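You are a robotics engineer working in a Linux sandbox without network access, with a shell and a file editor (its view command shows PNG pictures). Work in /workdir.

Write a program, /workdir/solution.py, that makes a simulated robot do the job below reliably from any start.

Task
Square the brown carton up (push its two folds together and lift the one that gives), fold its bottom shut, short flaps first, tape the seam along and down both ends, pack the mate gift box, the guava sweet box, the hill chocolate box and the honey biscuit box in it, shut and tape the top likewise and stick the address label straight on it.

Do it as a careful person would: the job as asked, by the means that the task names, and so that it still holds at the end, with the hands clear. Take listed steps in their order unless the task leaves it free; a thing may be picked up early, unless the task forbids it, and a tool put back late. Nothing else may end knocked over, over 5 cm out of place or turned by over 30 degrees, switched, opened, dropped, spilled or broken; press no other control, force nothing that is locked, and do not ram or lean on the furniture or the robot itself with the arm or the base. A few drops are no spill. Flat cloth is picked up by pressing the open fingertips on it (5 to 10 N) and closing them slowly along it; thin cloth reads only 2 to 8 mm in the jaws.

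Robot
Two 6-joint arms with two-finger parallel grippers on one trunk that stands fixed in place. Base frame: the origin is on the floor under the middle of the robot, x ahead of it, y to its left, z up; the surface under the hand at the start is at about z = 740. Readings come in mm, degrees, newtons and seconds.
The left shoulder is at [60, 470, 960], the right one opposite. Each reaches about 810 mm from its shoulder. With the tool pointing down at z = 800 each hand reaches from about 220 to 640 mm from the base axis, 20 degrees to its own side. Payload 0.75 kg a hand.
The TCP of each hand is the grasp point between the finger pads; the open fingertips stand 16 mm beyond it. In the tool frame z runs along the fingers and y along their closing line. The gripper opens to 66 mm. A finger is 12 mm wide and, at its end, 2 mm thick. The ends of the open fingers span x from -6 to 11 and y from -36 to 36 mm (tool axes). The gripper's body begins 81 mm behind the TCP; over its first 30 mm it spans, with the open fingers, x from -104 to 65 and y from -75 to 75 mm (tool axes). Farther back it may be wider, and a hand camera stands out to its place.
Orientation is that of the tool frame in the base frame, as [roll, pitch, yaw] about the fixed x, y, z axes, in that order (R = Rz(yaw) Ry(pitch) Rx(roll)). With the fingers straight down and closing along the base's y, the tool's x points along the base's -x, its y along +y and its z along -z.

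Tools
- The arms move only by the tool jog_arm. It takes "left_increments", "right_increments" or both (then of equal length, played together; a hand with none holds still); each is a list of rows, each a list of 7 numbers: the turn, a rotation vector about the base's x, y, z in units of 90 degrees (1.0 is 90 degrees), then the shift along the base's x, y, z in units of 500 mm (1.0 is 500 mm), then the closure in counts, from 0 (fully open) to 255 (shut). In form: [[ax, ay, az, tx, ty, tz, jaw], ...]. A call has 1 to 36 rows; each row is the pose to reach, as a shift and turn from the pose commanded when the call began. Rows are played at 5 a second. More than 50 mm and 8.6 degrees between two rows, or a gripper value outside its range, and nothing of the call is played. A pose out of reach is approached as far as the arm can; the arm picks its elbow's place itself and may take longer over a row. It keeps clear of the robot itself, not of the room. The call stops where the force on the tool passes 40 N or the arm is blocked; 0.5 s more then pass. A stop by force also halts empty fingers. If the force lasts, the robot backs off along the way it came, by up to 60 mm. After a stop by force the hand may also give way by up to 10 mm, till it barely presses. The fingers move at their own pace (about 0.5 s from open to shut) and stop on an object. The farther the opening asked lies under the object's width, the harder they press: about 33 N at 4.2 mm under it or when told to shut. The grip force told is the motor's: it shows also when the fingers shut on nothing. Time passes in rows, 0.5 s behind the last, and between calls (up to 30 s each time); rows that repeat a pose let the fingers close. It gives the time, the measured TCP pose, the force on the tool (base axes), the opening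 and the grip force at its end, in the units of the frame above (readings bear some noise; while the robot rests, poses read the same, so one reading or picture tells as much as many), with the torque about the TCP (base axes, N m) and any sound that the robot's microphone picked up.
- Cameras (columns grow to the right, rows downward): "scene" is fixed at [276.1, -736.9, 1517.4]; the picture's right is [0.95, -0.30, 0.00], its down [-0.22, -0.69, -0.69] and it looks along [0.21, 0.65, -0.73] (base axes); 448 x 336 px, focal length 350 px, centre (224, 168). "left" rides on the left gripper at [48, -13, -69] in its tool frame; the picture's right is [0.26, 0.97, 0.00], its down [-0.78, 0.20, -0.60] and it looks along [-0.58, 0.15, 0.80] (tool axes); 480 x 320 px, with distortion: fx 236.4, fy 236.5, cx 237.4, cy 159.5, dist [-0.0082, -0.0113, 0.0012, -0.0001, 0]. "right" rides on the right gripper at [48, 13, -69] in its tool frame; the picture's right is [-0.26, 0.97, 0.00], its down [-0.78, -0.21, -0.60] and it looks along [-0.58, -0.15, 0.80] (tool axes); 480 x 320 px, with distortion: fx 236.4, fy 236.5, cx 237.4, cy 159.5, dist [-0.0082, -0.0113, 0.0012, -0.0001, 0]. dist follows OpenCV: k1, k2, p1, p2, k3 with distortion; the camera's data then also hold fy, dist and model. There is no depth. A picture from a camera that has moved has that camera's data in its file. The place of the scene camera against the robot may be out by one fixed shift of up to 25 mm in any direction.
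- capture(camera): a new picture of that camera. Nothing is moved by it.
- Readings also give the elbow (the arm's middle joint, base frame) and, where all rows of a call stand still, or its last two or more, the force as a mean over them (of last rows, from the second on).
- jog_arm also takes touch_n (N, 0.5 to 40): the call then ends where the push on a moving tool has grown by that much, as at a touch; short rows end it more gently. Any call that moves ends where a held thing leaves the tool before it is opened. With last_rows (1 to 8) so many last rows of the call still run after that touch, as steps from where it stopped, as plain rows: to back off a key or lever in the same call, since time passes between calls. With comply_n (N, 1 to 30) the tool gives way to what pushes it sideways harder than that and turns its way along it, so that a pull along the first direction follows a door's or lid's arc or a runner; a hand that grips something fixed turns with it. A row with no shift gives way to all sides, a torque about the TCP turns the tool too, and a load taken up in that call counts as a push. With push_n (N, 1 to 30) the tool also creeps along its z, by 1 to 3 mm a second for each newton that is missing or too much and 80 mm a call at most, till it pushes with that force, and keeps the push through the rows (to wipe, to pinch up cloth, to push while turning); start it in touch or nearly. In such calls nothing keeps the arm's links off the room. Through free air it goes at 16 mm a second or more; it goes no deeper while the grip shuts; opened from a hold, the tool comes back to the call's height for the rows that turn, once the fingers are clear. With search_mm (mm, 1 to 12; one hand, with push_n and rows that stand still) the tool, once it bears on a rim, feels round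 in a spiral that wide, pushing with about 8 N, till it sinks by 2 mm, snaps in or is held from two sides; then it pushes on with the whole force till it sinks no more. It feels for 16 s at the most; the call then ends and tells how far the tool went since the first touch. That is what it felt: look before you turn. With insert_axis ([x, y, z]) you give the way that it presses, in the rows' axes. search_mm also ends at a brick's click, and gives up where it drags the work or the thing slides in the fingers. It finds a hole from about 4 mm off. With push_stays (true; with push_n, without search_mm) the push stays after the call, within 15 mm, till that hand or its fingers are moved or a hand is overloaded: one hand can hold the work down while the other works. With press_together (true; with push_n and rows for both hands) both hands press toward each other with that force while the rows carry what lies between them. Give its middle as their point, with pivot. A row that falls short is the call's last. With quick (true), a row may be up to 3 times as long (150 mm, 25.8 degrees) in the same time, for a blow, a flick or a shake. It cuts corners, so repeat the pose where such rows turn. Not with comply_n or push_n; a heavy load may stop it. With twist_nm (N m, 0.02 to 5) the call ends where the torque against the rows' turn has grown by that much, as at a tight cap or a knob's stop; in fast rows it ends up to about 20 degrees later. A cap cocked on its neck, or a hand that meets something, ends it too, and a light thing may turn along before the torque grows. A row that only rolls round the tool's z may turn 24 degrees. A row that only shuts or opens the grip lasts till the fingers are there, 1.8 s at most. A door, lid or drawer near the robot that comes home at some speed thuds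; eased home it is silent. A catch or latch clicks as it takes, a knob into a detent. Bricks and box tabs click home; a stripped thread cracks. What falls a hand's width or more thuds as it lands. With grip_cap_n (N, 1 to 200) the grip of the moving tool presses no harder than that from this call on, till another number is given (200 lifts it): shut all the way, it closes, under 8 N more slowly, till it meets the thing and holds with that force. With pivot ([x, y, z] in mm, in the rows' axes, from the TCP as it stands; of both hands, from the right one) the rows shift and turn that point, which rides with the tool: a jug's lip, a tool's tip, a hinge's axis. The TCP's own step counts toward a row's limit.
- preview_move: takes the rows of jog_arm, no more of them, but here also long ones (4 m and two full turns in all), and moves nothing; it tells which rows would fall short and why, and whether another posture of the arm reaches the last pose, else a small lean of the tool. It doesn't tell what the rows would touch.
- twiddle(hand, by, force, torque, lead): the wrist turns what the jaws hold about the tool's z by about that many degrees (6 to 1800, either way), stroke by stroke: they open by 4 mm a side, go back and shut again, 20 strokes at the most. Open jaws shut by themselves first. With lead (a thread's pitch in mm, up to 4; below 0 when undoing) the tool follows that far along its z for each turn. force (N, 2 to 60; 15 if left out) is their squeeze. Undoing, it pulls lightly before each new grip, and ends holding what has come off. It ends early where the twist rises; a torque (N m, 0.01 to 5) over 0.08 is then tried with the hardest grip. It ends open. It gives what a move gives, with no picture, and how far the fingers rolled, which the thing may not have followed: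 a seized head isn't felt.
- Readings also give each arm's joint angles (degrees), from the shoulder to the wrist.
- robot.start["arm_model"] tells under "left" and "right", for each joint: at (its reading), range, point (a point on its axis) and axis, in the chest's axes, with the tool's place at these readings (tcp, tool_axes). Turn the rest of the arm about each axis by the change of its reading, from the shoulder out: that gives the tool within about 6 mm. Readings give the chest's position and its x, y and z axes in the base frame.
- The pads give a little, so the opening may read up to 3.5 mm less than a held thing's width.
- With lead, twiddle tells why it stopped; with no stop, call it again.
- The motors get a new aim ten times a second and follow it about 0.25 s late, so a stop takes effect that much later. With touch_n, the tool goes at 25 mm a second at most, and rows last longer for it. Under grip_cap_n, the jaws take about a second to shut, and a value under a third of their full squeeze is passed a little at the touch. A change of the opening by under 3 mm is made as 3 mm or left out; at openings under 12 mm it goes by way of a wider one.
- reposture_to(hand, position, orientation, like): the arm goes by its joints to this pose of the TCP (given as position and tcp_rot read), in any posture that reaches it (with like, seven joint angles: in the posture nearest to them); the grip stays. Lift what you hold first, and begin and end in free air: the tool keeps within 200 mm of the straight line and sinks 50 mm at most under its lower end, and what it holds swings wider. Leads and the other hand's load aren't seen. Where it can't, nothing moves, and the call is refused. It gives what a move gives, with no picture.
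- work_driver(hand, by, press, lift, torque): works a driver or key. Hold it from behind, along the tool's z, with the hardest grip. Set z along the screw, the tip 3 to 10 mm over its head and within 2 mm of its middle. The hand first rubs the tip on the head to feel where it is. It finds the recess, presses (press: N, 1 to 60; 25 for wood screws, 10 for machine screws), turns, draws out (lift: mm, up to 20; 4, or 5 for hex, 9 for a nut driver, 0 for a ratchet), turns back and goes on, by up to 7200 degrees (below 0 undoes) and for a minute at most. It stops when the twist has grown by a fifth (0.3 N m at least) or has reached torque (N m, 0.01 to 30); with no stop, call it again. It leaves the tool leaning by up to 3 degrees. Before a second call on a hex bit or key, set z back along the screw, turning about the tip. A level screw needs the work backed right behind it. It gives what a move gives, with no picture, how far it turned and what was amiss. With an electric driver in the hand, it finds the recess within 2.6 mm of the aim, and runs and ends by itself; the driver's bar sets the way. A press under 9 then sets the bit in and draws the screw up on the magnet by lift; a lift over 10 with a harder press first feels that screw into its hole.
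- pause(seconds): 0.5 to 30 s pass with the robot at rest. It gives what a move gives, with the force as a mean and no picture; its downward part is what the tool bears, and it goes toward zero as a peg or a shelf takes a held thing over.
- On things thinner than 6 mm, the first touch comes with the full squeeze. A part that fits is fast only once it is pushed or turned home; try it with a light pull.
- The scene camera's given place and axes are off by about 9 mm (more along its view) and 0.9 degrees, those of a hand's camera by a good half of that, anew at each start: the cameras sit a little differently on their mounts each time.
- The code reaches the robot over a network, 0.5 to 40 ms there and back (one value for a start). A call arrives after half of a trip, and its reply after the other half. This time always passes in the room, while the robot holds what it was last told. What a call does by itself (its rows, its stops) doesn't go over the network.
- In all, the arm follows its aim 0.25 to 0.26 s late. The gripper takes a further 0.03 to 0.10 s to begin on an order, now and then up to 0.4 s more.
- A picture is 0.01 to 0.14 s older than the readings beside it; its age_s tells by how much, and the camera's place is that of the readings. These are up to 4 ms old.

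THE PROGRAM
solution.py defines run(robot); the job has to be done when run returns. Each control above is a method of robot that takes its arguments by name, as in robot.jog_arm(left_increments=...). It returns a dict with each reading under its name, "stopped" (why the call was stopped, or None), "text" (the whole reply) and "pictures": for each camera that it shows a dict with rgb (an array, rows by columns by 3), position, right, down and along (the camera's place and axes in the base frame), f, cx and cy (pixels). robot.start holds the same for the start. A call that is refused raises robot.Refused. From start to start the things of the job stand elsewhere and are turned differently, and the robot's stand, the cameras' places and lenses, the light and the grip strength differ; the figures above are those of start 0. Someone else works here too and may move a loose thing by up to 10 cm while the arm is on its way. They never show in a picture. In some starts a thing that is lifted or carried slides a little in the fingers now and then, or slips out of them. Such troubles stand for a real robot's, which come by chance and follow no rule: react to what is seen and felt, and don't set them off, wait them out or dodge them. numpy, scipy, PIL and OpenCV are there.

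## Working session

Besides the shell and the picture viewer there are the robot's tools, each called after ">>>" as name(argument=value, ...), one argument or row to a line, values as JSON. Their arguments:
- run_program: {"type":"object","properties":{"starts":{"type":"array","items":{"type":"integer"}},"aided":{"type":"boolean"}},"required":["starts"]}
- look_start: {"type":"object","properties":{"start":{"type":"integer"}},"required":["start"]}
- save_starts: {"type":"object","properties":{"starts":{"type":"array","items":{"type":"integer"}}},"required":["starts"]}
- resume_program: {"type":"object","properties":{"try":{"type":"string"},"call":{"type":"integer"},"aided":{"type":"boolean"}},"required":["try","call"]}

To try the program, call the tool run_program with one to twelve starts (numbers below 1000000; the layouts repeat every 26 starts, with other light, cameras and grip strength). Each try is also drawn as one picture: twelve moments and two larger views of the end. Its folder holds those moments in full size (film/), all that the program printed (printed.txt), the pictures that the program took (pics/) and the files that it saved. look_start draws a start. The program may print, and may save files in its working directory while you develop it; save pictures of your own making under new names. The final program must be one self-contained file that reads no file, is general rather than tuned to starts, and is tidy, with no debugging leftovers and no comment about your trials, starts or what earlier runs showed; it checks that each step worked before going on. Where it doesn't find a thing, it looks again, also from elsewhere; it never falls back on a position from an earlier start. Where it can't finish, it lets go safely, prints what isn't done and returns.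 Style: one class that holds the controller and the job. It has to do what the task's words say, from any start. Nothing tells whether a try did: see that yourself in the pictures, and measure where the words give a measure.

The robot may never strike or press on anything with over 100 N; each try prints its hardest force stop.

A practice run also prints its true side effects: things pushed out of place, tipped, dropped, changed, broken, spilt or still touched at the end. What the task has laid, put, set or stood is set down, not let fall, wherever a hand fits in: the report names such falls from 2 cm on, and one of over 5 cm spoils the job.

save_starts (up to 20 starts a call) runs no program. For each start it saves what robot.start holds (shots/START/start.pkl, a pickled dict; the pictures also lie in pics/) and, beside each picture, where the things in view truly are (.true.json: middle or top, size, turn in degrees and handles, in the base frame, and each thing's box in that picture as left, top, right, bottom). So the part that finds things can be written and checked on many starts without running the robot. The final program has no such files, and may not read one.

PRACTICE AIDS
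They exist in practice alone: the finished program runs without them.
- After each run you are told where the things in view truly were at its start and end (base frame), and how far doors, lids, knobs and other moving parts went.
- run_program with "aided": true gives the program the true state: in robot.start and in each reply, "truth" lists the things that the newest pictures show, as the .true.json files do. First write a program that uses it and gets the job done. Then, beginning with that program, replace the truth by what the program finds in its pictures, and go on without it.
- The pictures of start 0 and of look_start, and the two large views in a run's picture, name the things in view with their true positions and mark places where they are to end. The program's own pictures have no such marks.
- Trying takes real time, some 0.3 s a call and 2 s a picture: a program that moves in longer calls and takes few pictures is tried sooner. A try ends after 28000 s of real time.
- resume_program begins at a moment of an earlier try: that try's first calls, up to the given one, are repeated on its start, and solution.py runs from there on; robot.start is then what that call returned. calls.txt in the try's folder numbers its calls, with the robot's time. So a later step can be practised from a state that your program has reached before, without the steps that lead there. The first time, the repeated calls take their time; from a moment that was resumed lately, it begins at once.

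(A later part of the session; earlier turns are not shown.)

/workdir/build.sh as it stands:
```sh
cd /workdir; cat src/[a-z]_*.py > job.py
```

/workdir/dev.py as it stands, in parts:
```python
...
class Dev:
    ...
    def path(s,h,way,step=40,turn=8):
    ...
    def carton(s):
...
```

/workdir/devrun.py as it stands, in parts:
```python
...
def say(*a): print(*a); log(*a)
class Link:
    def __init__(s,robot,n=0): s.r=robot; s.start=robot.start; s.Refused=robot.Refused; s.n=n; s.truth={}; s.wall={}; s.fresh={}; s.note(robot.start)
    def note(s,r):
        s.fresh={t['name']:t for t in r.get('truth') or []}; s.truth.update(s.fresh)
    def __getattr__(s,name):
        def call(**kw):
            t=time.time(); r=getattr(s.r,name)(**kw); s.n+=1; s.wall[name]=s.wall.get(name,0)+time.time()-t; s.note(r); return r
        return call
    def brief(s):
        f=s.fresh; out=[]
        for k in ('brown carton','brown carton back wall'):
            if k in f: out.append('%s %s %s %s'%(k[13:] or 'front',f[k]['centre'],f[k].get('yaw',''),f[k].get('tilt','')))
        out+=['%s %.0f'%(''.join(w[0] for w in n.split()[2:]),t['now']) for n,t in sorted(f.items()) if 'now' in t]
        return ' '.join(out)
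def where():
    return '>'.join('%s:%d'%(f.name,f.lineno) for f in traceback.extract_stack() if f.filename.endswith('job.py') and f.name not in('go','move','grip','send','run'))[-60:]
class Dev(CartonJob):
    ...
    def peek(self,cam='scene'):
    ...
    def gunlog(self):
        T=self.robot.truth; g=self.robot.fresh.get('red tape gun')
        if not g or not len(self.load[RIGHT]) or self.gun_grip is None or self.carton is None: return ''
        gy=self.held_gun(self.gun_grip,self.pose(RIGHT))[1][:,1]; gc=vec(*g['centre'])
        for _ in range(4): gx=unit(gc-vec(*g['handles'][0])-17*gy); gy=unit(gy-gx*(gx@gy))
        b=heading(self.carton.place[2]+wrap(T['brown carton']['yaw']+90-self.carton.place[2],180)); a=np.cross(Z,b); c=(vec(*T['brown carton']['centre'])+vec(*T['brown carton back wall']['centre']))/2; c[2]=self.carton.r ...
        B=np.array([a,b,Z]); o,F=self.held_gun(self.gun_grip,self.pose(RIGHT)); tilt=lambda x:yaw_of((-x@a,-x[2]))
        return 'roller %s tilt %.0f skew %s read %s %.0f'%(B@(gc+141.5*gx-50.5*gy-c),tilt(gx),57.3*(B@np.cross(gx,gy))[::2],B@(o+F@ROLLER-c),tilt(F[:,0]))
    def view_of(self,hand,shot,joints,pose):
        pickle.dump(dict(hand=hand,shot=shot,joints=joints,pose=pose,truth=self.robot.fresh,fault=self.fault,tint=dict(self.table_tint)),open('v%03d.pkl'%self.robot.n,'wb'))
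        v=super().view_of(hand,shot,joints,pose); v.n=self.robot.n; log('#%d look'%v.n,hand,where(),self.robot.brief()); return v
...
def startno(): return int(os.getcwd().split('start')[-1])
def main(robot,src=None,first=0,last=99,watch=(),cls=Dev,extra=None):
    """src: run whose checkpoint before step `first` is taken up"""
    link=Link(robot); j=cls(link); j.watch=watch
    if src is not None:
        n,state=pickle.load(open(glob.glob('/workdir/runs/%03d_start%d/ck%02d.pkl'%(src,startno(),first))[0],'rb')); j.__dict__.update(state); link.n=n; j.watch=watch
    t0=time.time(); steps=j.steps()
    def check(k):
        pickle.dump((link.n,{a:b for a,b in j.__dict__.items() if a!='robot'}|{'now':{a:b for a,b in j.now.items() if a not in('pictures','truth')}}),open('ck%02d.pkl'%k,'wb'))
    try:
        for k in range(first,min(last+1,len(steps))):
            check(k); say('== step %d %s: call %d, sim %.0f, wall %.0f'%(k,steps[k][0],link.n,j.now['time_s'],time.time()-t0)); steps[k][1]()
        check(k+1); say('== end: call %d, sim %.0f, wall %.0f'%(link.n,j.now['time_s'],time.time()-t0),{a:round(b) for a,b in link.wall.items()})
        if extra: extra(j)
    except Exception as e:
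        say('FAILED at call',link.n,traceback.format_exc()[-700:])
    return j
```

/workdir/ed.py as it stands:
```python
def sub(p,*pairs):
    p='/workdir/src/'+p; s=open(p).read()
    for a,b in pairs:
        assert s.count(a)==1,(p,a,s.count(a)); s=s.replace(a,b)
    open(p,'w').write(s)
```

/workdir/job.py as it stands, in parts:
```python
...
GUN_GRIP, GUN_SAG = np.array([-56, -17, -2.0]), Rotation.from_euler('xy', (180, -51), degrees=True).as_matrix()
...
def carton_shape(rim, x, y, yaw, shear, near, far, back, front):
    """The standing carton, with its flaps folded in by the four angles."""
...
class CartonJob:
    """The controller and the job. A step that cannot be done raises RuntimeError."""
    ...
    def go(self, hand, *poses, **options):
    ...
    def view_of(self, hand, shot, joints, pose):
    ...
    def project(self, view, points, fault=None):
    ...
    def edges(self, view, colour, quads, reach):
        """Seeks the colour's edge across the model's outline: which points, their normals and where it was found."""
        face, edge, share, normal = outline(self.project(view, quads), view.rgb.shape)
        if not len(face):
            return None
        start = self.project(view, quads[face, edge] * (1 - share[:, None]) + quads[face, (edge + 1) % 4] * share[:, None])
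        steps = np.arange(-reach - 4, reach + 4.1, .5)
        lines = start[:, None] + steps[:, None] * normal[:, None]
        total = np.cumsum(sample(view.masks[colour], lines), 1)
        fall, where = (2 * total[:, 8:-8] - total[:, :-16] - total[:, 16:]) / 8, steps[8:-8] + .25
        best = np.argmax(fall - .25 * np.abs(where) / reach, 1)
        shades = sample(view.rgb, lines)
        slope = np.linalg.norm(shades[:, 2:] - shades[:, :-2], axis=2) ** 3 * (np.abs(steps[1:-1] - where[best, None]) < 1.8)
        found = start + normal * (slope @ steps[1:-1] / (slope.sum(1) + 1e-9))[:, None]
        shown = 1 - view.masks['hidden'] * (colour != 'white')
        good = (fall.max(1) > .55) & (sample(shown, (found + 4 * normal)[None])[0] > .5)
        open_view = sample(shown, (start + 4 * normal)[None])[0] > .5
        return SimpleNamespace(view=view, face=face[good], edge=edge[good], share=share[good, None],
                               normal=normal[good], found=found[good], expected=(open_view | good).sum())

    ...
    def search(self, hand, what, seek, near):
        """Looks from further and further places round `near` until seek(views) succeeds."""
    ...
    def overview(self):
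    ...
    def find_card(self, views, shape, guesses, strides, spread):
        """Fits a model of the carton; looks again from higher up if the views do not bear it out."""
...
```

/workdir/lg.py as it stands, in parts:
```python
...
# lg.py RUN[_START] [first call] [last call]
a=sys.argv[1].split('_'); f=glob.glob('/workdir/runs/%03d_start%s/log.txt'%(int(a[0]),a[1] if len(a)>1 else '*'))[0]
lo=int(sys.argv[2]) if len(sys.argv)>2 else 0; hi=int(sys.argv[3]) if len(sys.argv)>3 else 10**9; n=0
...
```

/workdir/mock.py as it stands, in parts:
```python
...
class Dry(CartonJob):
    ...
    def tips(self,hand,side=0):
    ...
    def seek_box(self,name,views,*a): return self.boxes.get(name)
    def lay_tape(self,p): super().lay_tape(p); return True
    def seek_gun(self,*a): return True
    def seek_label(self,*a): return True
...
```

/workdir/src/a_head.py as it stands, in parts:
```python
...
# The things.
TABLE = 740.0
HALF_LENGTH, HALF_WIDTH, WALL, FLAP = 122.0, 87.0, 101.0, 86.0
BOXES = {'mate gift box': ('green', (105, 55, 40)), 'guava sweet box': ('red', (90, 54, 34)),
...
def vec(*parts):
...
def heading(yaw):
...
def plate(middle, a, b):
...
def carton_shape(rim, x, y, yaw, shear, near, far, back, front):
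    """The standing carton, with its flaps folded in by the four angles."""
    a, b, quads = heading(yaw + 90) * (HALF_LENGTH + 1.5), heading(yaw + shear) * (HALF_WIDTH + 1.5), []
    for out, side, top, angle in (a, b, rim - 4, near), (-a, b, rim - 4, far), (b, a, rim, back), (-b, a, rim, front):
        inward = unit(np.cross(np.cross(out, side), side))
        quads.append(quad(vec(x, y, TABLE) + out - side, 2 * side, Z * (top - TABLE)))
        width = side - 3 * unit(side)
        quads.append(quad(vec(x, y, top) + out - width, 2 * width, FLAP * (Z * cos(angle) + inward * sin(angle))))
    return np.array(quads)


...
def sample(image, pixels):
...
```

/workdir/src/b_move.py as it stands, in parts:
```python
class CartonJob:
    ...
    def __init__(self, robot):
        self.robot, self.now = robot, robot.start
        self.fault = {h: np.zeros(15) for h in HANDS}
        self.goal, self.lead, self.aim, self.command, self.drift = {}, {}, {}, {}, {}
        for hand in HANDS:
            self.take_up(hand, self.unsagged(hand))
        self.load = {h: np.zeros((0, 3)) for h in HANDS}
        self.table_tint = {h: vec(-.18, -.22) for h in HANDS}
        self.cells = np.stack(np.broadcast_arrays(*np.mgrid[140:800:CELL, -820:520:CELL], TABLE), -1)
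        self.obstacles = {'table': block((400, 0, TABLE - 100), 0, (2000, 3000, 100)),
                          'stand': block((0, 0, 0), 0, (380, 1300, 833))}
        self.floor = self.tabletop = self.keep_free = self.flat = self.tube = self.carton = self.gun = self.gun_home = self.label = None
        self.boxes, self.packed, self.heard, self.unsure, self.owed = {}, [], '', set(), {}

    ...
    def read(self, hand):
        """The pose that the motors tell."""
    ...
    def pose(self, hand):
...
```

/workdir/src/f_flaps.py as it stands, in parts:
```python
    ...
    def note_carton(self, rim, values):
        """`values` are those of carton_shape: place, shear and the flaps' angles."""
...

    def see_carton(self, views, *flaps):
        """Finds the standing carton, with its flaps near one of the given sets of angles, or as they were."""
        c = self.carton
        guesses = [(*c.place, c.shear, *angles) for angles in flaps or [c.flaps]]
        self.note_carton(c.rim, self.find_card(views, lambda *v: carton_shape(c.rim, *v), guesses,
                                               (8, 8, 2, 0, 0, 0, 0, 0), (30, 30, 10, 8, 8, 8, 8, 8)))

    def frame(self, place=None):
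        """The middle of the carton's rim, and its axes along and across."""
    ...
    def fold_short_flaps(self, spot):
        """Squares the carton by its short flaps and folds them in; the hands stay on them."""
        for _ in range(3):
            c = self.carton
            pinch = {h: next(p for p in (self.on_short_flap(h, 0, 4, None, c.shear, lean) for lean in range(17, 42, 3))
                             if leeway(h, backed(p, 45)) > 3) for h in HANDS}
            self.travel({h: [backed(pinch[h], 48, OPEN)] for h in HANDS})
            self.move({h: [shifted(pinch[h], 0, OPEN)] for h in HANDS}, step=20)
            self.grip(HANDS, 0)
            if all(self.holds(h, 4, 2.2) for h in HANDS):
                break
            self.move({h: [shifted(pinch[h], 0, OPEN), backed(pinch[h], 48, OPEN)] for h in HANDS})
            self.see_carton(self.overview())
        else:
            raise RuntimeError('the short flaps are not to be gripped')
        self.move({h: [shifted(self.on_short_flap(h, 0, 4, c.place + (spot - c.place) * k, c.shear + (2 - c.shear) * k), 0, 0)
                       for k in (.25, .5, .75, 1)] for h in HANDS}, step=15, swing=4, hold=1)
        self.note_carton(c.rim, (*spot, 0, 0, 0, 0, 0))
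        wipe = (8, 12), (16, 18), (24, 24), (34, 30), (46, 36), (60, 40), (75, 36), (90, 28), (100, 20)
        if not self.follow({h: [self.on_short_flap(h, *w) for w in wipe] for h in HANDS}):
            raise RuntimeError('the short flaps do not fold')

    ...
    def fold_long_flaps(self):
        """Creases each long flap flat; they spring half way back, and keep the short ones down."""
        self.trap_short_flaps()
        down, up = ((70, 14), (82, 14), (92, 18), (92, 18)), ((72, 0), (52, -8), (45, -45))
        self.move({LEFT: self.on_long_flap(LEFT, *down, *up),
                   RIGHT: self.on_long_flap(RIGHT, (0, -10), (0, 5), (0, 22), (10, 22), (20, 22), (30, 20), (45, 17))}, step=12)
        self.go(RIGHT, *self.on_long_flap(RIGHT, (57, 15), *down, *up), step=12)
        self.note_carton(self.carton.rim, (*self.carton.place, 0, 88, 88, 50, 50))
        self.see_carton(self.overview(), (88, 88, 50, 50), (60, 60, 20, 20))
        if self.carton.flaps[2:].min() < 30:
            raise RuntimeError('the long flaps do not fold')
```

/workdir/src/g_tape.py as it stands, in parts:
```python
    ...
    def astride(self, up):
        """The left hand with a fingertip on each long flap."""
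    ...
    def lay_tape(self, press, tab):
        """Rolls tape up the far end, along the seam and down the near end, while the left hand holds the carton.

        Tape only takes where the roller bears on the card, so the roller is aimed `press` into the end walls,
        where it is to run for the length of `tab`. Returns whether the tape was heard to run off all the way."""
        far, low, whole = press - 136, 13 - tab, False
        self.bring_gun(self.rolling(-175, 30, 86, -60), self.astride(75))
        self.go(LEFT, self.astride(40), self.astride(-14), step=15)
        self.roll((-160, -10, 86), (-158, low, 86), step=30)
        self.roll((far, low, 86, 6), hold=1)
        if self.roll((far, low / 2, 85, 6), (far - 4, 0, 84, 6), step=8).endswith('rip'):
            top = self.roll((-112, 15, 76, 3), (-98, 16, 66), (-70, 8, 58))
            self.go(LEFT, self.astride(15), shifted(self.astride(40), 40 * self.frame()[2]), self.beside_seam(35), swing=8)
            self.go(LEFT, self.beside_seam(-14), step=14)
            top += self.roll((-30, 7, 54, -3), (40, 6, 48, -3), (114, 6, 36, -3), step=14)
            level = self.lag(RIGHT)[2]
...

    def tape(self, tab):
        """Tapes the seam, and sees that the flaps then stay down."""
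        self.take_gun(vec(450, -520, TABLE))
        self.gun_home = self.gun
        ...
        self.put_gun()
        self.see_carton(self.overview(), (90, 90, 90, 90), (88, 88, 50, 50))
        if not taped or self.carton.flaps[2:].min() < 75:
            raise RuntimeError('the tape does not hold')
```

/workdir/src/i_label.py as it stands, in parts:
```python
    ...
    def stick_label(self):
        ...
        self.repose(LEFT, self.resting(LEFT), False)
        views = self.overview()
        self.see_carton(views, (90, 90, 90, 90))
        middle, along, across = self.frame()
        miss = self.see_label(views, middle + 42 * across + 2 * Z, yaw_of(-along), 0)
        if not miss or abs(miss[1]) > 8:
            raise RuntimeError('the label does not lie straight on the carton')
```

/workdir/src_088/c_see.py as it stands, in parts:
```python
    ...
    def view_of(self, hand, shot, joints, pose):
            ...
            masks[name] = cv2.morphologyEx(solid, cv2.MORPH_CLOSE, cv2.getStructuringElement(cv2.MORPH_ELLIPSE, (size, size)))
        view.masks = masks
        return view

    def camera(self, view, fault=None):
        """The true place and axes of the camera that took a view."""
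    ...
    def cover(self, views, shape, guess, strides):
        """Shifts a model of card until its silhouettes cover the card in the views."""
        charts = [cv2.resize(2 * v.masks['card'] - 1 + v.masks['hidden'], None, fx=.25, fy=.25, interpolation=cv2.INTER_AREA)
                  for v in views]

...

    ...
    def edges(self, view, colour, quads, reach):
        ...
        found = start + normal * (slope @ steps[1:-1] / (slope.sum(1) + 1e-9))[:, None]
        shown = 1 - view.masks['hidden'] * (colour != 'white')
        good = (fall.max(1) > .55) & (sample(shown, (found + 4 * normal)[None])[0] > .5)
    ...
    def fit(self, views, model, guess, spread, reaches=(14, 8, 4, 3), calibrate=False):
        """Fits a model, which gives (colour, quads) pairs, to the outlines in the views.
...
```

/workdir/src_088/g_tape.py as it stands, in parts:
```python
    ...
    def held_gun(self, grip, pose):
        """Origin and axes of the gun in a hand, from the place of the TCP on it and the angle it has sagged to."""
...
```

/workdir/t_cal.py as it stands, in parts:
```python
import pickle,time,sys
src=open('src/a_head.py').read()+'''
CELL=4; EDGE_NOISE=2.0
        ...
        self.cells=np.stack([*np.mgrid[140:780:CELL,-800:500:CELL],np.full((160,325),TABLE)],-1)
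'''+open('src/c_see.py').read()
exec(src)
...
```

View /workdir/view/a.png

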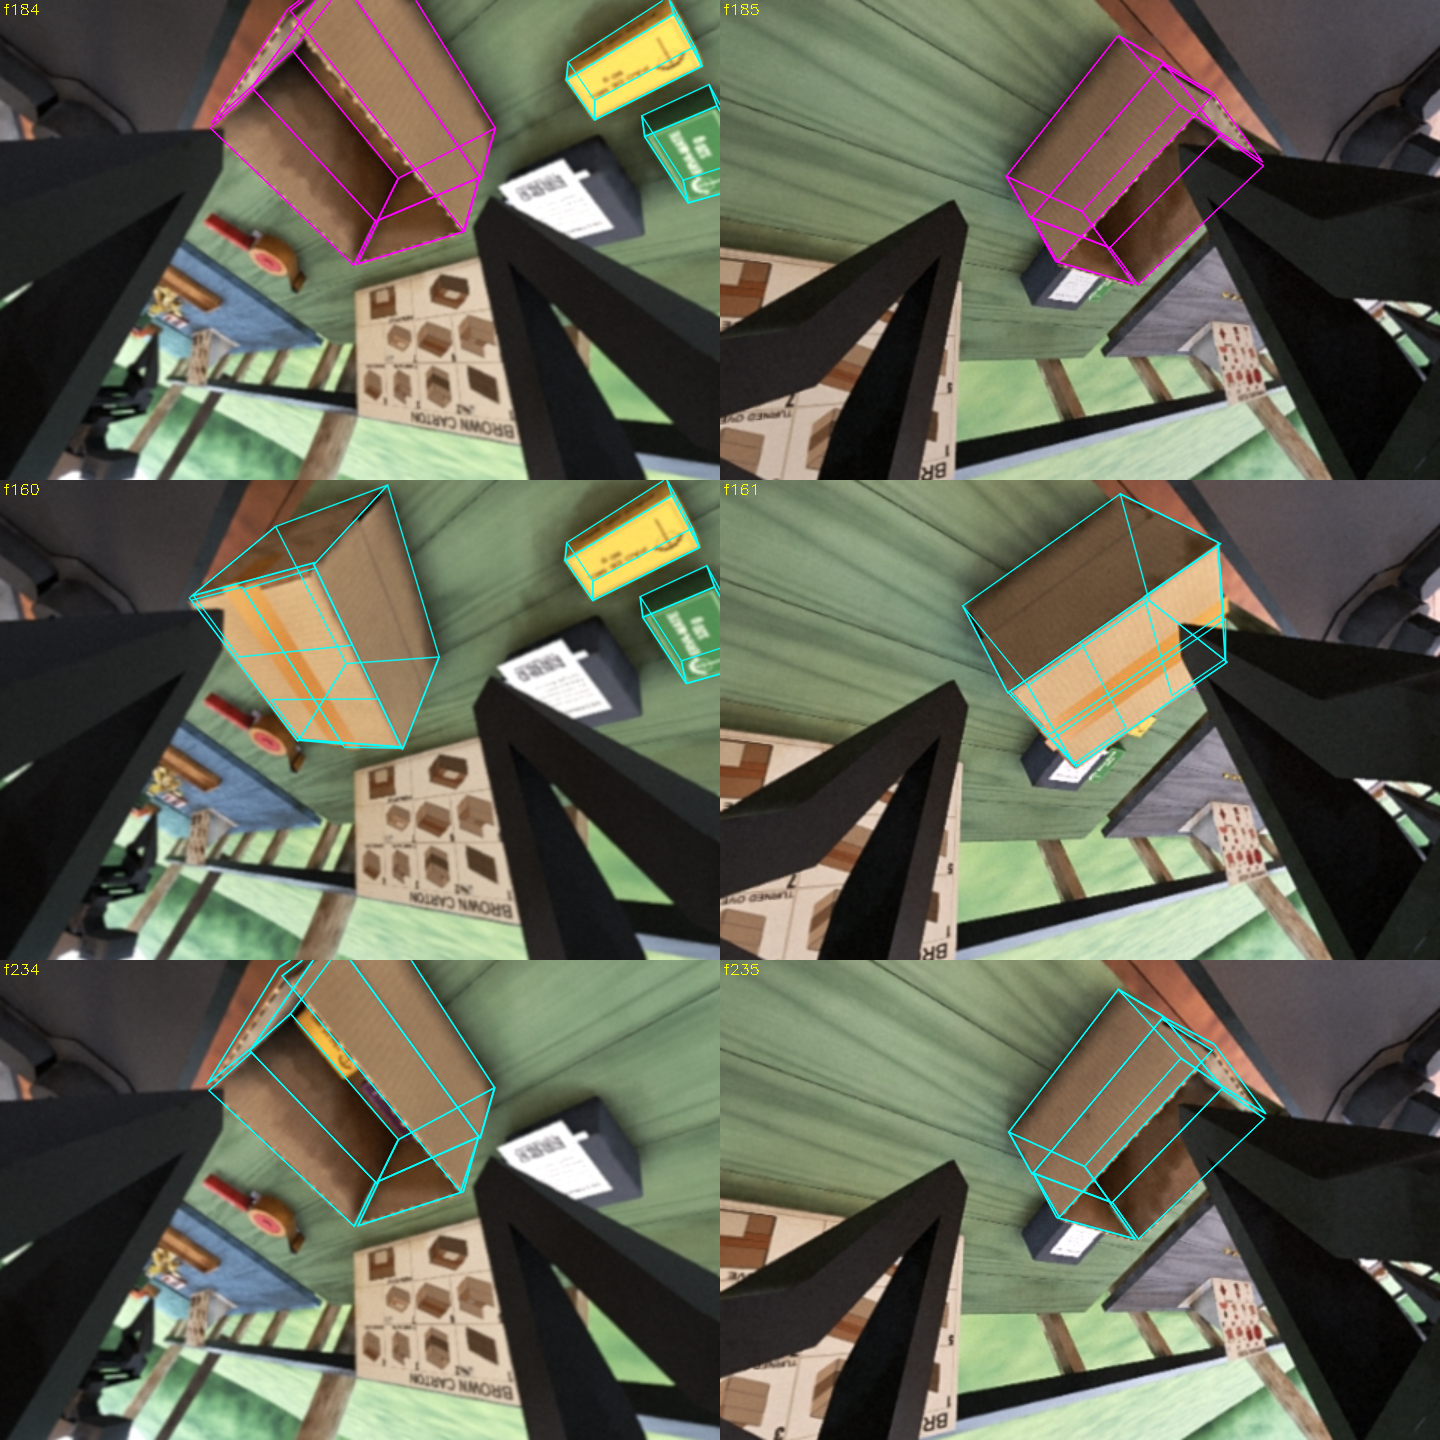

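```bash
cd /workdir; cat > off.py <<'E'
"""offline helpers: rebuild views from a run"""
import sys,glob,pickle; sys.path.insert(0,'/workdir')
from job import *
np.set_printoptions(precision=1,suppress=True,linewidth=200)
def rdir(r):
    a=str(r).split('_'); return glob.glob('/workdir/runs/%03d_start%s/'%(int(a[0]),a[1] if len(a)>1 else '*'))[0]
class R0: start=pickle.load(open('/workdir/shots/0/start.pkl','rb'))
def load(r,*ns):
    j=CartonJob(R0); V=[]
    for n in ns:
        d=pickle.load(open(rdir(r)+'v%03d.pkl'%n,'rb')); j.fault=d['fault']; j.table_tint=dict(d['tint']); v=j.view_of(d['hand'],d['shot'],d['joints'],d['pose']); v.truth=d['truth']; V.append(v)
    return j,V
COL=dict(card=(40,90,160),table=(60,110,60),hidden=(50,50,50),white=(255,255,255),red=(0,0,255),orange=(0,160,255),yellow=(0,255,255),purple=(200,0,160),green=(0,255,0))
def draw(j,v,parts,sc=1.5,reach=4):
    m=np.zeros(v.rgb.shape,np.uint8)
    for k in ('table','orange','card','hidden','white','red','yellow','purple','green'): m[v.masks[k]>.5]=COL[k]
    ims=[cv2.resize(np.uint8(np.clip(v.rgb[...,::-1]*1.3,0,255)),None,fx=sc,fy=sc),cv2.resize(m,None,fx=sc,fy=sc,interpolation=0)]
    for c,Q in parts:
        e=j.edges(v,c,Q,reach)
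        for im in ims:
            cv2.polylines(im,[np.int32(np.clip(q*sc+.25,-3000,3000)*8) for q in j.project(v,Q)],True,(255,255,0),1,cv2.LINE_AA,3)
            if e:
                for p in e.found: cv2.circle(im,tuple(np.int32(p*sc+.5).tolist()),2,(255,0,255),-1)
        if e: print('found',len(e.found),'expected',e.expected)
    return np.hstack(ims)
def show(ims): cv2.imwrite('/workdir/view/a.png',np.vstack(ims))
E
python3 - <<'E'
from off import *
j,V=load(88,184,185); ims=[draw(j,v,[('card',carton_shape(844,368,-22,84,3,0,0,-1,0))]) for v in V]
j,V=load(88,160); ims+=[draw(j,v,[('card',carton_shape(927,370,-87,65,0,90,90,86,89))]) for v in V]
show(ims)
E
```

```text
found 79 expected 172
found 64 expected 104
found 100 expected 130
```

View /workdir/view/a.png

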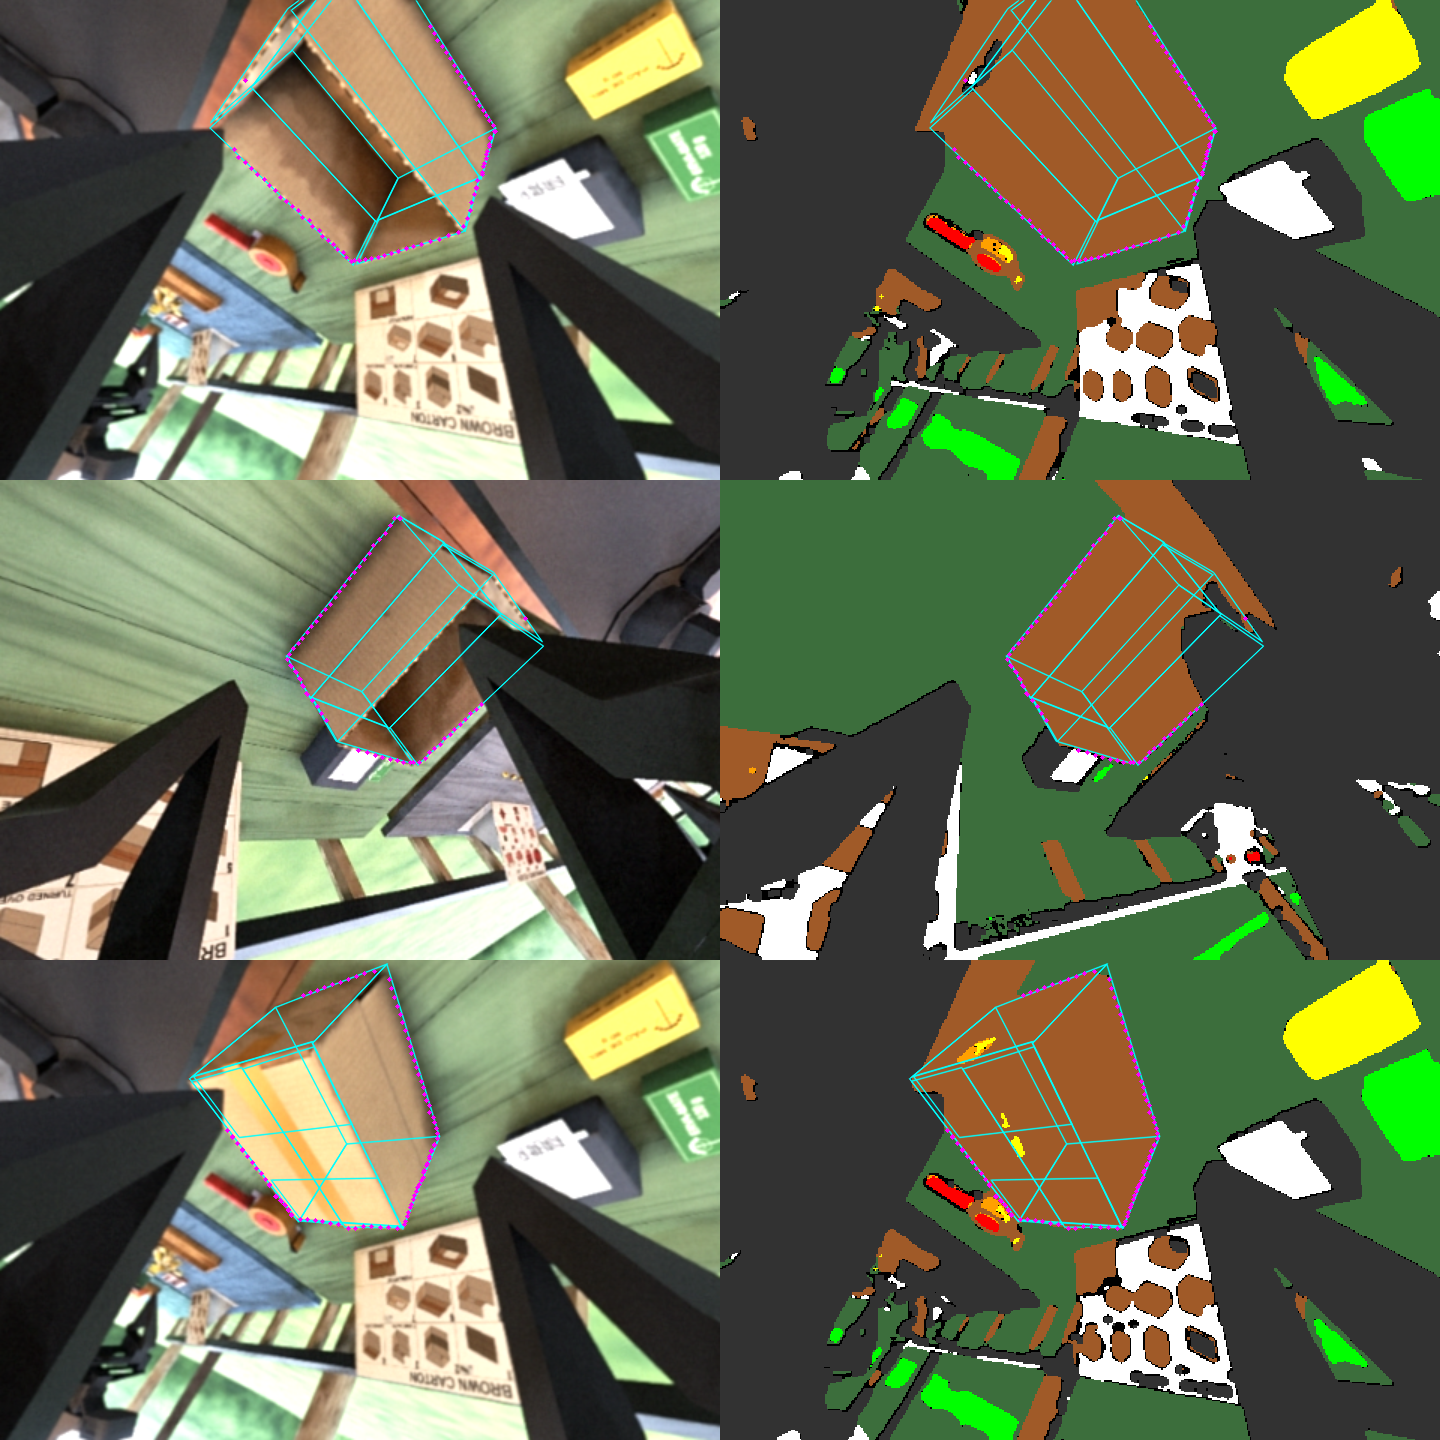

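```bash
cd /workdir; python3 - <<'E'
from ed import sub
import pickle,numpy as np
n,st=pickle.load(open('runs/088_start0/ck08.pkl','rb')); T=st['tabletop']; c=st['cells']
for y in (-500,-300,-100,100,300): k=int((y+820)/4); print(y,c[T[:,k],k,0].min(),c[T[:,k],k,0].max())
sub('a_head.py',("TABLE = 740.0\n","TABLE, TABLE_EDGE = 740.0, 225.0\n"),
 ("heading(yaw + shear) * (HALF_WIDTH + 1.5), []\n","heading(yaw + shear) * (HALF_WIDTH + 1.5), []\n    quads.append(plate(vec(x, y, TABLE), 2 * a, 2 * b))\n"))
sub('c_see.py',("""        view.masks = masks
""","""        eye, frame = self.camera(view)
        rays = np.dstack([*np.mgrid[:rgb.shape[0], :rgb.shape[1]][::-1], np.ones(rgb.shape[:2])]) @ (frame @ np.linalg.inv(lens)).T
        floor = (eye[0] - TABLE_EDGE) * rays[..., 2] > (eye[2] - TABLE) * rays[..., 0]
        masks['unclear'] = np.maximum(masks['hidden'], floor)  # the floor has the colour of card
        view.masks = masks
"""),
 ("cv2.resize(2 * v.masks['card'] - 1 + v.masks['hidden'], None","cv2.resize((2 * v.masks['card'] - 1) * (1 - v.masks['unclear']), None"),
 ("shown = 1 - view.masks['hidden'] * (colour != 'white')","shown = 1 - view.masks['unclear' if colour == 'card' else 'hidden'] * (colour != 'white')"))
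E
sh build.sh; python3 - <<'E'
from off import *
ims=[]
for r,ns,rim,g in (88,(184,185),844,(360,-25,85,0,0,0,0,0)),(88,(160,161),927,(362,-88,65,0,90,90,90,90)),(88,(234,235),844,(360,-25,85,0,0,0,0,0)),(88,(278,279),844,(392,-90,69,0,88,88,50,50)),(88,(278,279),844,(392,-90,69,0,90,90,90,90)),(88,(278,279),844,(392,-90,69,0,60,60,20,20)),(88,(160,161),927,(362,-88,65,0,88,88,50,50)),(88,(184,185),927,(360,-25,85,0,90,90,90,90)),(88,(160,161),844,(360,-88,65,0,0,0,0,0)):
    j,V=load(r,*ns); sh=lambda v:carton_shape(rim,*v)
    s=j.cover(V,sh,g,(8,8,2,0,0,0,0,0)); f=j.fit(V,lambda v:[('card',sh(v))],s,(30,30,10,8,8,8,8,8),(10,6,4)); print(ns,rim,g,'->',f[0],f[1],round(f[2],2))
j,V=load(88,184,185); cv2.imwrite('view/a.png',np.hstack([v.masks['unclear']*255 for v in V]))
E
```

```text
-500 232.0 796.0
-300 228.0 796.0
-100 228.0 796.0
100 228.0 796.0
300 244.0 796.0
(184, 185) 844 (360, -25, 85, 0, 0, 0, 0, 0) -> [368.1 -22.3  83.9   3.3   0.   -0.1  -0.7   0.6] [0.9 0.6 0.5 0.6 8.  1.  1.4 1.1] 0.85
(160, 161) 927 (362, -88, 65, 0, 90, 90, 90, 90) -> [370.  -87.1  65.   -0.6  90.   90.   86.2  88.8] [0.5 0.5 0.4 0.5 8.  8.  1.9 2.9] 0.9
(234, 235) 844 (360, -25, 85, 0, 0, 0, 0, 0) -> [367.5 -22.8  84.3   3.1  -3.2  -0.5  -0.2   0.5] [0.9 0.6 0.4 0.6 4.4 1.  1.5 1.1] 0.86
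(278, 279) 844 (392, -90, 69, 0, 88, 88, 50, 50) -> [395.2 -92.5  67.9   3.   88.   85.7  46.3  52.3] [0.5 0.5 0.3 0.4 8.  3.  0.6 2.9] 0.95
(278, 279) 844 (392, -90, 69, 0, 90, 90, 90, 90) -> [395.6 -92.5  67.8   2.8  90.   90.   90.5  89.4] [0.5 0.5 0.3 0.4 8.  8.  6.7 4.5] 0.72
(278, 279) 844 (392, -90, 69, 0, 60, 60, 20, 20) -> [395.3 -92.1  67.7   3.   66.2  67.2  46.2  47.5] [0.5 0.5 0.3 0.4 4.  4.9 0.7 0.9] 0.87
(160, 161) 927 (362, -88, 65, 0, 88, 88, 50, 50) -> [369.7 -87.2  65.1  -0.4  88.   88.   56.2  55.5] [0.5 0.6 0.4 0.5 8.  8.  0.6 0.7] 0.86
(184, 185) 927 (360, -25, 85, 0, 90, 90, 90, 90) -> [367.6 -23.1  83.9   2.7  90.   90.   84.   89. ] [0.7 0.5 0.4 0.5 8.  8.  2.4 2.9] 0.88
(160, 161) 844 (360, -88, 65, 0, 0, 0, 0, 0) -> [369.5 -87.2  65.5  -1.4  -0.   -1.3   0.2   1.5] [0.6 0.6 0.4 0.6 2.6 0.9 1.1 1.3] 0.85[ WARN:0@2.662] global loadsave.cpp:1063 imwrite_ Unsupported depth image for selected encoder is fallbacked to CV_8U.
```

```bash
cd /workdir; python3 - <<'E'
from ed import sub
sub('f_flaps.py',('''    def see_carton(self, views, *flaps):
        """Finds the standing carton, with its flaps near one of the given sets of angles, or as they were."""
        c = self.carton
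        guesses = [(*c.place, c.shear, *angles) for angles in flaps or [c.flaps]]
        self.note_carton(c.rim, self.find_card(views, lambda *v: carton_shape(c.rim, *v), guesses,
''','''    def see_carton(self, views, flaps=None):
        """Finds the standing carton, with its flaps near the given angles, or as they were."""
        c = self.carton
        self.note_carton(c.rim, self.find_card(views, lambda *v: carton_shape(c.rim, *v), [(*c.place, c.shear, *(flaps or c.flaps))],
'''),("self.see_carton(self.overview(), (88, 88, 50, 50), (60, 60, 20, 20))","self.see_carton(self.overview())"))
sub('g_tape.py',('''    def tape(self, tab):
        """Tapes the seam, and sees that the flaps then stay down."""
''','''    def tape_seen(self, views):
        """Whether the seam is orange from end to end: as red as the card beside it, but less blue."""
        middle, along, across = self.frame()
        points = middle + 2 * Z + np.linspace(-105, 105, 15)[:, None] * along + vec(0, -58, 58)[:, None, None] * across
        orange = False
        for view in views:
            seam, *card = np.log(sample(view.rgb, self.project(view, points)) + 8)
            red, _, blue = (seam - np.median(np.vstack(card), 0)).T
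            orange = orange | (red > -.3) & (red - blue > .15)
        return orange.mean() > .7

    def tape(self, tab):
'''),('''        self.see_carton(self.overview(), (90, 90, 90, 90), (88, 88, 50, 50))
        if not taped or self.carton.flaps[2:].min() < 75:
            raise RuntimeError('the tape does not hold')
''','''        views = self.overview()
        self.see_carton(views, (90, 90, 90, 90))
        if not (taped and self.tape_seen(views)):
            raise RuntimeError('the tape does not lie all along the seam')
'''),('''        self.go(LEFT, self.astride(40), self.astride(-14), step=15)
''','''        self.go(LEFT, self.astride(40), self.astride(-14), step=15)
        if self.tips(LEFT)[2] > self.carton.rim + 20:
            raise RuntimeError('the long flaps do not go down')
'''))
sub('i_label.py',("self.see_carton(views, (90, 90, 90, 90))","self.see_carton(views)"))
E
sh build.sh; python3 - <<'E'
from off import *
for r,ns,rim,g in (88,(184,185),927,(368,-22,84)),(88,(160,161),927,(370,-87,65)),(87,(197,198),927,(337,-74,63)),(88,(278,279),844,(395,-92,68)):
    j,V=load(r,*ns); j.note_carton(rim,(*g,0,90,90,90,90)); print(j.tape_seen(V))
    middle, along, across = j.frame()
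    points = middle + 2 * Z + np.linspace(-105, 105, 15)[:, None] * along + vec(0, -58, 58)[:, None, None] * across
    for view in V:
            seam, *card = np.log(sample(view.rgb, j.project(view, points)) + 8)
            red, _, blue = (seam - np.median(np.vstack(card), 0)).T
            print((red*100).round().astype(int),((red-blue)*100).round().astype(int))
E
sed -n 80,140p mock.py; cat mall.sh
```

```text
False
[ 16   4 -13 -35 -27 -20  -9  -5   1  12  12  10  10 -16 -68] [-22 -16 -45   4  12  -6 -15 -18 -22 -30 -29 -28 -30 -36 -22]
[  24  -58  -19   -2    7   14    8   11    2   17  -63  -66  -69 -118   74] [ 20  11  39  22  12  15  18  13  35  13 -55 -56 -55 -26 -50]
True
[3 2 3 1 1 2 2 3 2 3 3 4 6 7 8] [34 40 47 51 55 56 57 59 60 59 55 52 47 42 40]
[   2    0    1    0    1    2    2    2    3    3    4  -21 -150 -215    9] [ 24  33  44  52  56  60  60  59  60  60  62  39 -41 -27  39]
True
[3 3 2 2 2 2 2 2 2 3 5 7 7 7 7] [47 50 52 53 55 59 58 55 54 50 45 40 40 43 44]
[   1    2    3    3    3    3    3    4    4 -143 -169  -64    6    6    6] [ 48  54  58  62  59  62  65  61  65 -22 -35  65  39  32  26]
False
[27 28 28 29 30 30 29 29 30 29 30 31 31 31 26] [ 4  4  6  4  6  8  8  9  8 10  8  8  8  8 11]
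[46 50 49 48 49 50 48 49 51 49 47 48 49 46 48] [10  9  8 10 10 10 10  9  8 10 10 10 10 11 10]
        t=T['address label']; self.label=vec(*t['centre'][:2],t['yaw']+90)
        self.note_label()
        t=T.get('red tape gun',dict(centre=(460,self.flat[1]-540,0),yaw=15)); self.gun=vec(*t['centre'][:2],t['yaw']); self.obstacles['gun']=block((*self.gun[:2],TABLE),self.gun[2],(307,125,58))
        x,y=self.cells[...,0],self.cells[...,1]; self.tabletop=(x>215)&(x<760)&(y<480); self.keep_free=self.body(LEFT,self.at_folds(*self.flat_spot(-90))[LEFT]); self.floor=self.tabletop&((self.cells-vec(*self.flat[:2],TABLE))@heading(self.flat[2])<0)
if __name__=='__main__':
  for n in map(int,sys.argv[1:]):
    r=Rob(n); j=Dry(r); r.j=j; j.T=truth(n); print('start',n); out=[]
    try:
        for name,step in j.steps():
            t,c=r.t,time.process_time(); step(); name=='make room' and print('   ',[(*b.foot[:2].astype(int).tolist(),int(b.yaw),j.well_placed(k,b)) for k,b in j.boxes.items()]); name[:6]=='square' and print('    flat',j.flat,round(j.flat_cost(*j.flat))); out.append('%s %.0f+%.0f'%(name.split()[0]+name.split()[-1][:3],r.t-t,time.process_time()-c))
    except Exception as e: print('  FAILED',name,repr(e),where() or traceback.format_exc()[-400:] if not isinstance(e,RuntimeError) else '')
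    print('   t %.0f calls %d pics %d'%(r.t,r.calls,r.pics),'; '.join(out))
cd /workdir; seq 0 25 | xargs -P 2 -I{} sh -c 'python3 mock.py {} > /tmp/m{}.txt'
```

```bash
cd /workdir; python3 - <<'E'
from ed import sub
sub('g_tape.py',("(red - blue > .15)","(red - blue > .2)"))
s=open('devrun.py').read()
s=s.replace("or self.gun_grip is None or self.carton is None","or self.gun_home is None or self.carton is None")
s=s.replace("gy=self.held_gun(self.gun_grip,self.pose(RIGHT))[1][:,1];","F=self.pose(RIGHT)[1]@GUN_SAG.T; o=self.pose(RIGHT)[0]-F@GUN_GRIP; gy=F[:,1];")
s=s.replace("o,F=self.held_gun(self.gun_grip,self.pose(RIGHT)); ","")
s=s.replace("        return ' '.join(out)\n","        if s.more: out+=['%s %s %s %s'%(k.split()[0],f[k]['centre'],f[k].get('yaw',''),f[k].get('tilt','')) for k in f if re.search(s.more,k)]\n        return ' '.join(out)\n")
s=s.replace("class Link:\n","class Link:\n    more=None\n")
s=s.replace("check(k); say('== step","check(k); link.more={1:'box',2:'box',8:'box',12:'address'}.get(k); say('== step")
s=s.replace("def main(robot,src=None,first=0,last=99,watch=(),cls=Dev,extra=None):","def main(robot,src=None,first=0,last=99,watch=(),cls=Dev,extra=None,skip=()):")
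s=s.replace("        for k in range(first,min(last+1,len(steps))):\n","        for k in range(first,min(last+1,len(steps))):\n            if k in skip: continue\n")
s=s.replace("        say('FAILED at call',link.n,traceback.format_exc()[-700:])\n","        say('FAILED at call',link.n,traceback.format_exc()[-700:]); j.peek()\n")
open('devrun.py','w').write(s)
s=open('mock.py').read()
s=s.replace("    def lay_tape(self,p): super().lay_tape(p); return True\n","    def lay_tape(self,*p): super().lay_tape(*p); return True\n    def tape_seen(self,v): return True\n")
open('mock.py','w').write(s)
E
sh build.sh; sh mall.sh; cat /tmp/m0.txt; cat /tmp/m?.txt /tmp/m??.txt | grep -v "^    \|   t \|trap_short_flaps:[0-9]* hands 0\|lay_tape:[0-9]* hands 0" | cut -c1-170
```

```text
start 0
    [(270, 315, 75, True), (326, 167, 131, True), (375, 255, 120, True), (497, 194, -89, True)]
    flat [381. -15. -90.] 2
   fold_long_flaps:1224>trap_short_flaps:1214 hands 0 left part [ -4.  78. -74.] right part [ -22.   78. -105.] left at [285. -66. 941.]
  FAILED tape the bottom TypeError("can't multiply sequence by non-int of type 'numpy.bool'") ide(75))
    ~~~~~~~~~~~~~~^^^^^^^^^^^^^^^^^^^^^^^^^^^^^^^^^^^^^^^^^^^^^^^^^^^
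  File "/workdir/job.py", line 1283, in bring_gun
    ways = {RIGHT: [shifted(self.goal[RIGHT], 100 * Z)] * (self.goal[RIGHT][0][2] < TABLE + 150) + [pose]}
                   ~~~~~~~~~~~~~~~~~~~~~~~~~~~~~~~~~~~~~^~~~~~~~~~~~~~~~~~~~~~~~~~~~~~~~~~~~~~~~
TypeError: can't multiply sequence by non-int of type 'numpy.bool'

   t 129 calls 73 pics 25 findthi 8+1; makeroo 20+0; squareup 35+2; standup 19+0; foldfla 14+0; foldfla 25+1
start 0
  FAILED tape the bottom TypeError("can't multiply sequence by non-int of type 'numpy.bool'") ide(75))
  File "/workdir/job.py", line 1283, in bring_gun
TypeError: can't multiply sequence by non-int of type 'numpy.bool'

start 1
  FAILED tape the bottom TypeError("can't multiply sequence by non-int of type 'numpy.bool'") ide(75))
  File "/workdir/job.py", line 1283, in bring_gun
TypeError: can't multiply sequence by non-int of type 'numpy.bool'

start 2
   fold_long_flaps:1224>trap_short_flaps:1214 hands -1 left part [ -4.  78. -74.] right part [ -22.   78. -105.] left at [285. -68. 944.]
  FAILED tape the bottom TypeError("can't multiply sequence by non-int of type 'numpy.bool'") ide(75))
  File "/workdir/job.py", line 1283, in bring_gun
TypeError: can't multiply sequence by non-int of type 'numpy.bool'

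start 3
   fold_long_flaps:1224>trap_short_flaps:1214 hands -3 left part [ -4.  78. -74.] right part [-22.  78. -97.] left at [286. -67. 938.]
  FAILED tape the bottom TypeError("can't multiply sequence by non-int of type 'numpy.bool'") ide(75))
  File "/workdir/job.py", line 1283, in bring_gun
TypeError: can't multiply sequence by non-int of type 'numpy.bool'

start 4
   fold_long_flaps:1224>trap_short_flaps:1214 hands -1 left part [ -4.  78. -74.] right part [-22.  78. -97.] left at [285. -66. 939.]
  FAILED tape the bottom TypeError("can't multiply sequence by non-int of type 'numpy.bool'") ide(75))
  File "/workdir/job.py", line 1283, in bring_gun
TypeError: can't multiply sequence by non-int of type 'numpy.bool'

start 5
  FAILED tape the bottom TypeError("can't multiply sequence by non-int of type 'numpy.bool'") ide(75))
  File "/workdir/job.py", line 1283, in bring_gun
TypeError: can't multiply sequence by non-int of type 'numpy.bool'

start 6
   square_up:1079>pinch_folds:1039 left label -1 [363. -76. 756.]
   square_up:1079>pinch_folds:1042 left label -1 [363. -76. 756.]
   fold_long_flaps:1224>trap_short_flaps:1214 hands -3 left part [ -4.  78. -74.] right part [-22.  78. -97.] left at [286. -67. 940.]
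  FAILED tape the bottom TypeError("can't multiply sequence by non-int of type 'numpy.bool'") ide(75))
  File "/workdir/job.py", line 1283, in bring_gun
TypeError: can't multiply sequence by non-int of type 'numpy.bool'

start 7
   make_room:935>park:920>take_box:879 left label -2 [472.   5. 775.]
   square_up:1078>place_flat:1027>drag_flat:1008 left reach -1 [ 439. -127.  751.] [58. 69. 41. -0. 32. 63.]
   fold_long_flaps:1224>trap_short_flaps:1214 hands -2 left part [ -4.  78. -74.] right part [ -22.   78. -105.] left at [286. -67. 941.]
  FAILED tape the bottom TypeError("can't multiply sequence by non-int of type 'numpy.bool'") ide(75))
  File "/workdir/job.py", line 1283, in bring_gun
TypeError: can't multiply sequence by non-int of type 'numpy.bool'

start 8
   make_room:935>park:922 left table 0 [330. 164. 766.]
   make_room:935>park:923>put_box:901 left table 0 [330. 164. 766.]
   square_up:1078>place_flat:1023>make_room:935>park:922 left table 0 [330. 164. 766.]
   square_up:1078>place_flat:1023>make_room:935>park:923>put_box:901 left table 0 [330. 164. 766.]
   fold_long_flaps:1224>trap_short_flaps:1214 hands -1 left part [ -4.  78. -74.] right part [-22.  78. -97.] left at [285. -66. 937.]
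  FAILED tape the bottom TypeError("can't multiply sequence by non-int of type 'numpy.bool'") ide(75))
  File "/workdir/job.py", line 1283, in bring_gun
TypeError: can't multiply sequence by non-int of type 'numpy.bool'

start 9
   fold_long_flaps:1224>trap_short_flaps:1214 hands -1 left part [ -4.  78. -74.] right part [-22.  78. -97.] left at [285. -66. 940.]
  FAILED tape the bottom TypeError("can't multiply sequence by non-int of type 'numpy.bool'") ide(75))
  File "/workdir/job.py", line 1283, in bring_gun
TypeError: can't multiply sequence by non-int of type 'numpy.bool'

start 10
  FAILED tape the bottom TypeError("can't multiply sequence by non-int of type 'numpy.bool'") ide(75))
  File "/workdir/job.py", line 1283, in bring_gun
TypeError: can't multiply sequence by non-int of type 'numpy.bool'

start 11
  FAILED tape the bottom TypeError("can't multiply sequence by non-int of type 'numpy.bool'") ide(75))
  File "/workdir/job.py", line 1283, in bring_gun
TypeError: can't multiply sequence by non-int of type 'numpy.bool'

start 12
  FAILED tape the bottom TypeError("can't multiply sequence by non-int of type 'numpy.bool'") ide(75))
  File "/workdir/job.py", line 1283, in bring_gun
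TypeError: can't multiply sequence by non-int of type 'numpy.bool'

start 13
   fold_long_flaps:1224>trap_short_flaps:1214 hands -1 left part [ -4.  78. -74.] right part [ -22.   78. -105.] left at [286. -67. 943.]
  FAILED tape the bottom TypeError("can't multiply sequence by non-int of type 'numpy.bool'") ide(75))
  File "/workdir/job.py", line 1283, in bring_gun
TypeError: can't multiply sequence by non-int of type 'numpy.bool'

start 14
  FAILED tape the bottom TypeError("can't multiply sequence by non-int of type 'numpy.bool'") ide(75))
  File "/workdir/job.py", line 1283, in bring_gun
TypeError: can't multiply sequence by non-int of type 'numpy.bool'

start 15
  FAILED tape the bottom TypeError("can't multiply sequence by non-int of type 'numpy.bool'") ide(75))
  File "/workdir/job.py", line 1283, in bring_gun
TypeError: can't multiply sequence by non-int of type 'numpy.bool'

start 16
   square_up:1079>pinch_folds:1039 left feeder -2 [362.  56. 755.]
   square_up:1079>pinch_folds:1042 left feeder -2 [362.  56. 755.]
  FAILED tape the bottom TypeError("can't multiply sequence by non-int of type 'numpy.bool'") ide(75))
  File "/workdir/job.py", line 1283, in bring_gun
TypeError: can't multiply sequence by non-int of type 'numpy.bool'

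start 17
   square_up:1079>pinch_folds:1039 left label -1 [363. -76. 757.]
   square_up:1079>pinch_folds:1042 left label -1 [363. -76. 757.]
   fold_long_flaps:1224>trap_short_flaps:1214 hands -2 left part [ -4.  78. -74.] right part [ -22.   78. -105.] left at [286. -67. 941.]
  FAILED tape the bottom TypeError("can't multiply sequence by non-int of type 'numpy.bool'") ide(75))
  File "/workdir/job.py", line 1283, in bring_gun
TypeError: can't multiply sequence by non-int of type 'numpy.bool'

start 18
   make_room:935>park:921>travel:490 left label -4 [446. 134. 850.]
   fold_long_flaps:1224>trap_short_flaps:1214 hands -1 left part [ -4.  78. -74.] right part [ -22.   78. -105.] left at [285. -67. 941.]
  FAILED tape the bottom TypeError("can't multiply sequence by non-int of type 'numpy.bool'") ide(75))
  File "/workdir/job.py", line 1283, in bring_gun
TypeError: can't multiply sequence by non-int of type 'numpy.bool'

start 19
   make_room:935>park:922 left table 0 [269. 195. 772.]
   make_room:935>park:923>put_box:901 left table 0 [269. 195. 772.]
  FAILED tape the bottom TypeError("can't multiply sequence by non-int of type 'numpy.bool'") ide(75))
  File "/workdir/job.py", line 1283, in bring_gun
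TypeError: can't multiply sequence by non-int of type 'numpy.bool'

start 20
  FAILED tape the bottom TypeError("can't multiply sequence by non-int of type 'numpy.bool'") ide(75))
  File "/workdir/job.py", line 1283, in bring_gun
TypeError: can't multiply sequence by non-int of type 'numpy.bool'

start 21
  FAILED tape the bottom TypeError("can't multiply sequence by non-int of type 'numpy.bool'") ide(75))
  File "/workdir/job.py", line 1283, in bring_gun
TypeError: can't multiply sequence by non-int of type 'numpy.bool'

start 22
   fold_long_flaps:1224>trap_short_flaps:1214 hands -2 left part [ -4.  78. -74.] right part [ -22.   78. -105.] left at [285. -66. 940.]
  FAILED tape the bottom TypeError("can't multiply sequence by non-int of type 'numpy.bool'") ide(75))
  File "/workdir/job.py", line 1283, in bring_gun
TypeError: can't multiply sequence by non-int of type 'numpy.bool'

start 23
  FAILED tape the bottom TypeError("can't multiply sequence by non-int of type 'numpy.bool'") ide(75))
  File "/workdir/job.py", line 1283, in bring_gun
TypeError: can't multiply sequence by non-int of type 'numpy.bool'

start 24
  FAILED tape the bottom TypeError("can't multiply sequence by non-int of type 'numpy.bool'") ide(75))
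  File "/workdir/job.py", line 1283, in bring_gun
TypeError: can't multiply sequence by non-int of type 'numpy.bool'

start 25
   fold_long_flaps:1224>trap_short_flaps:1214 hands -1 left part [ -4.  78. -74.] right part [ -22.   78. -105.] left at [285. -66. 940.]
  FAILED tape the bottom TypeError("can't multiply sequence by non-int of type 'numpy.bool'") ide(75))
  File "/workdir/job.py", line 1283, in bring_gun
TypeError: can't multiply sequence by non-int of type 'numpy.bool'
```

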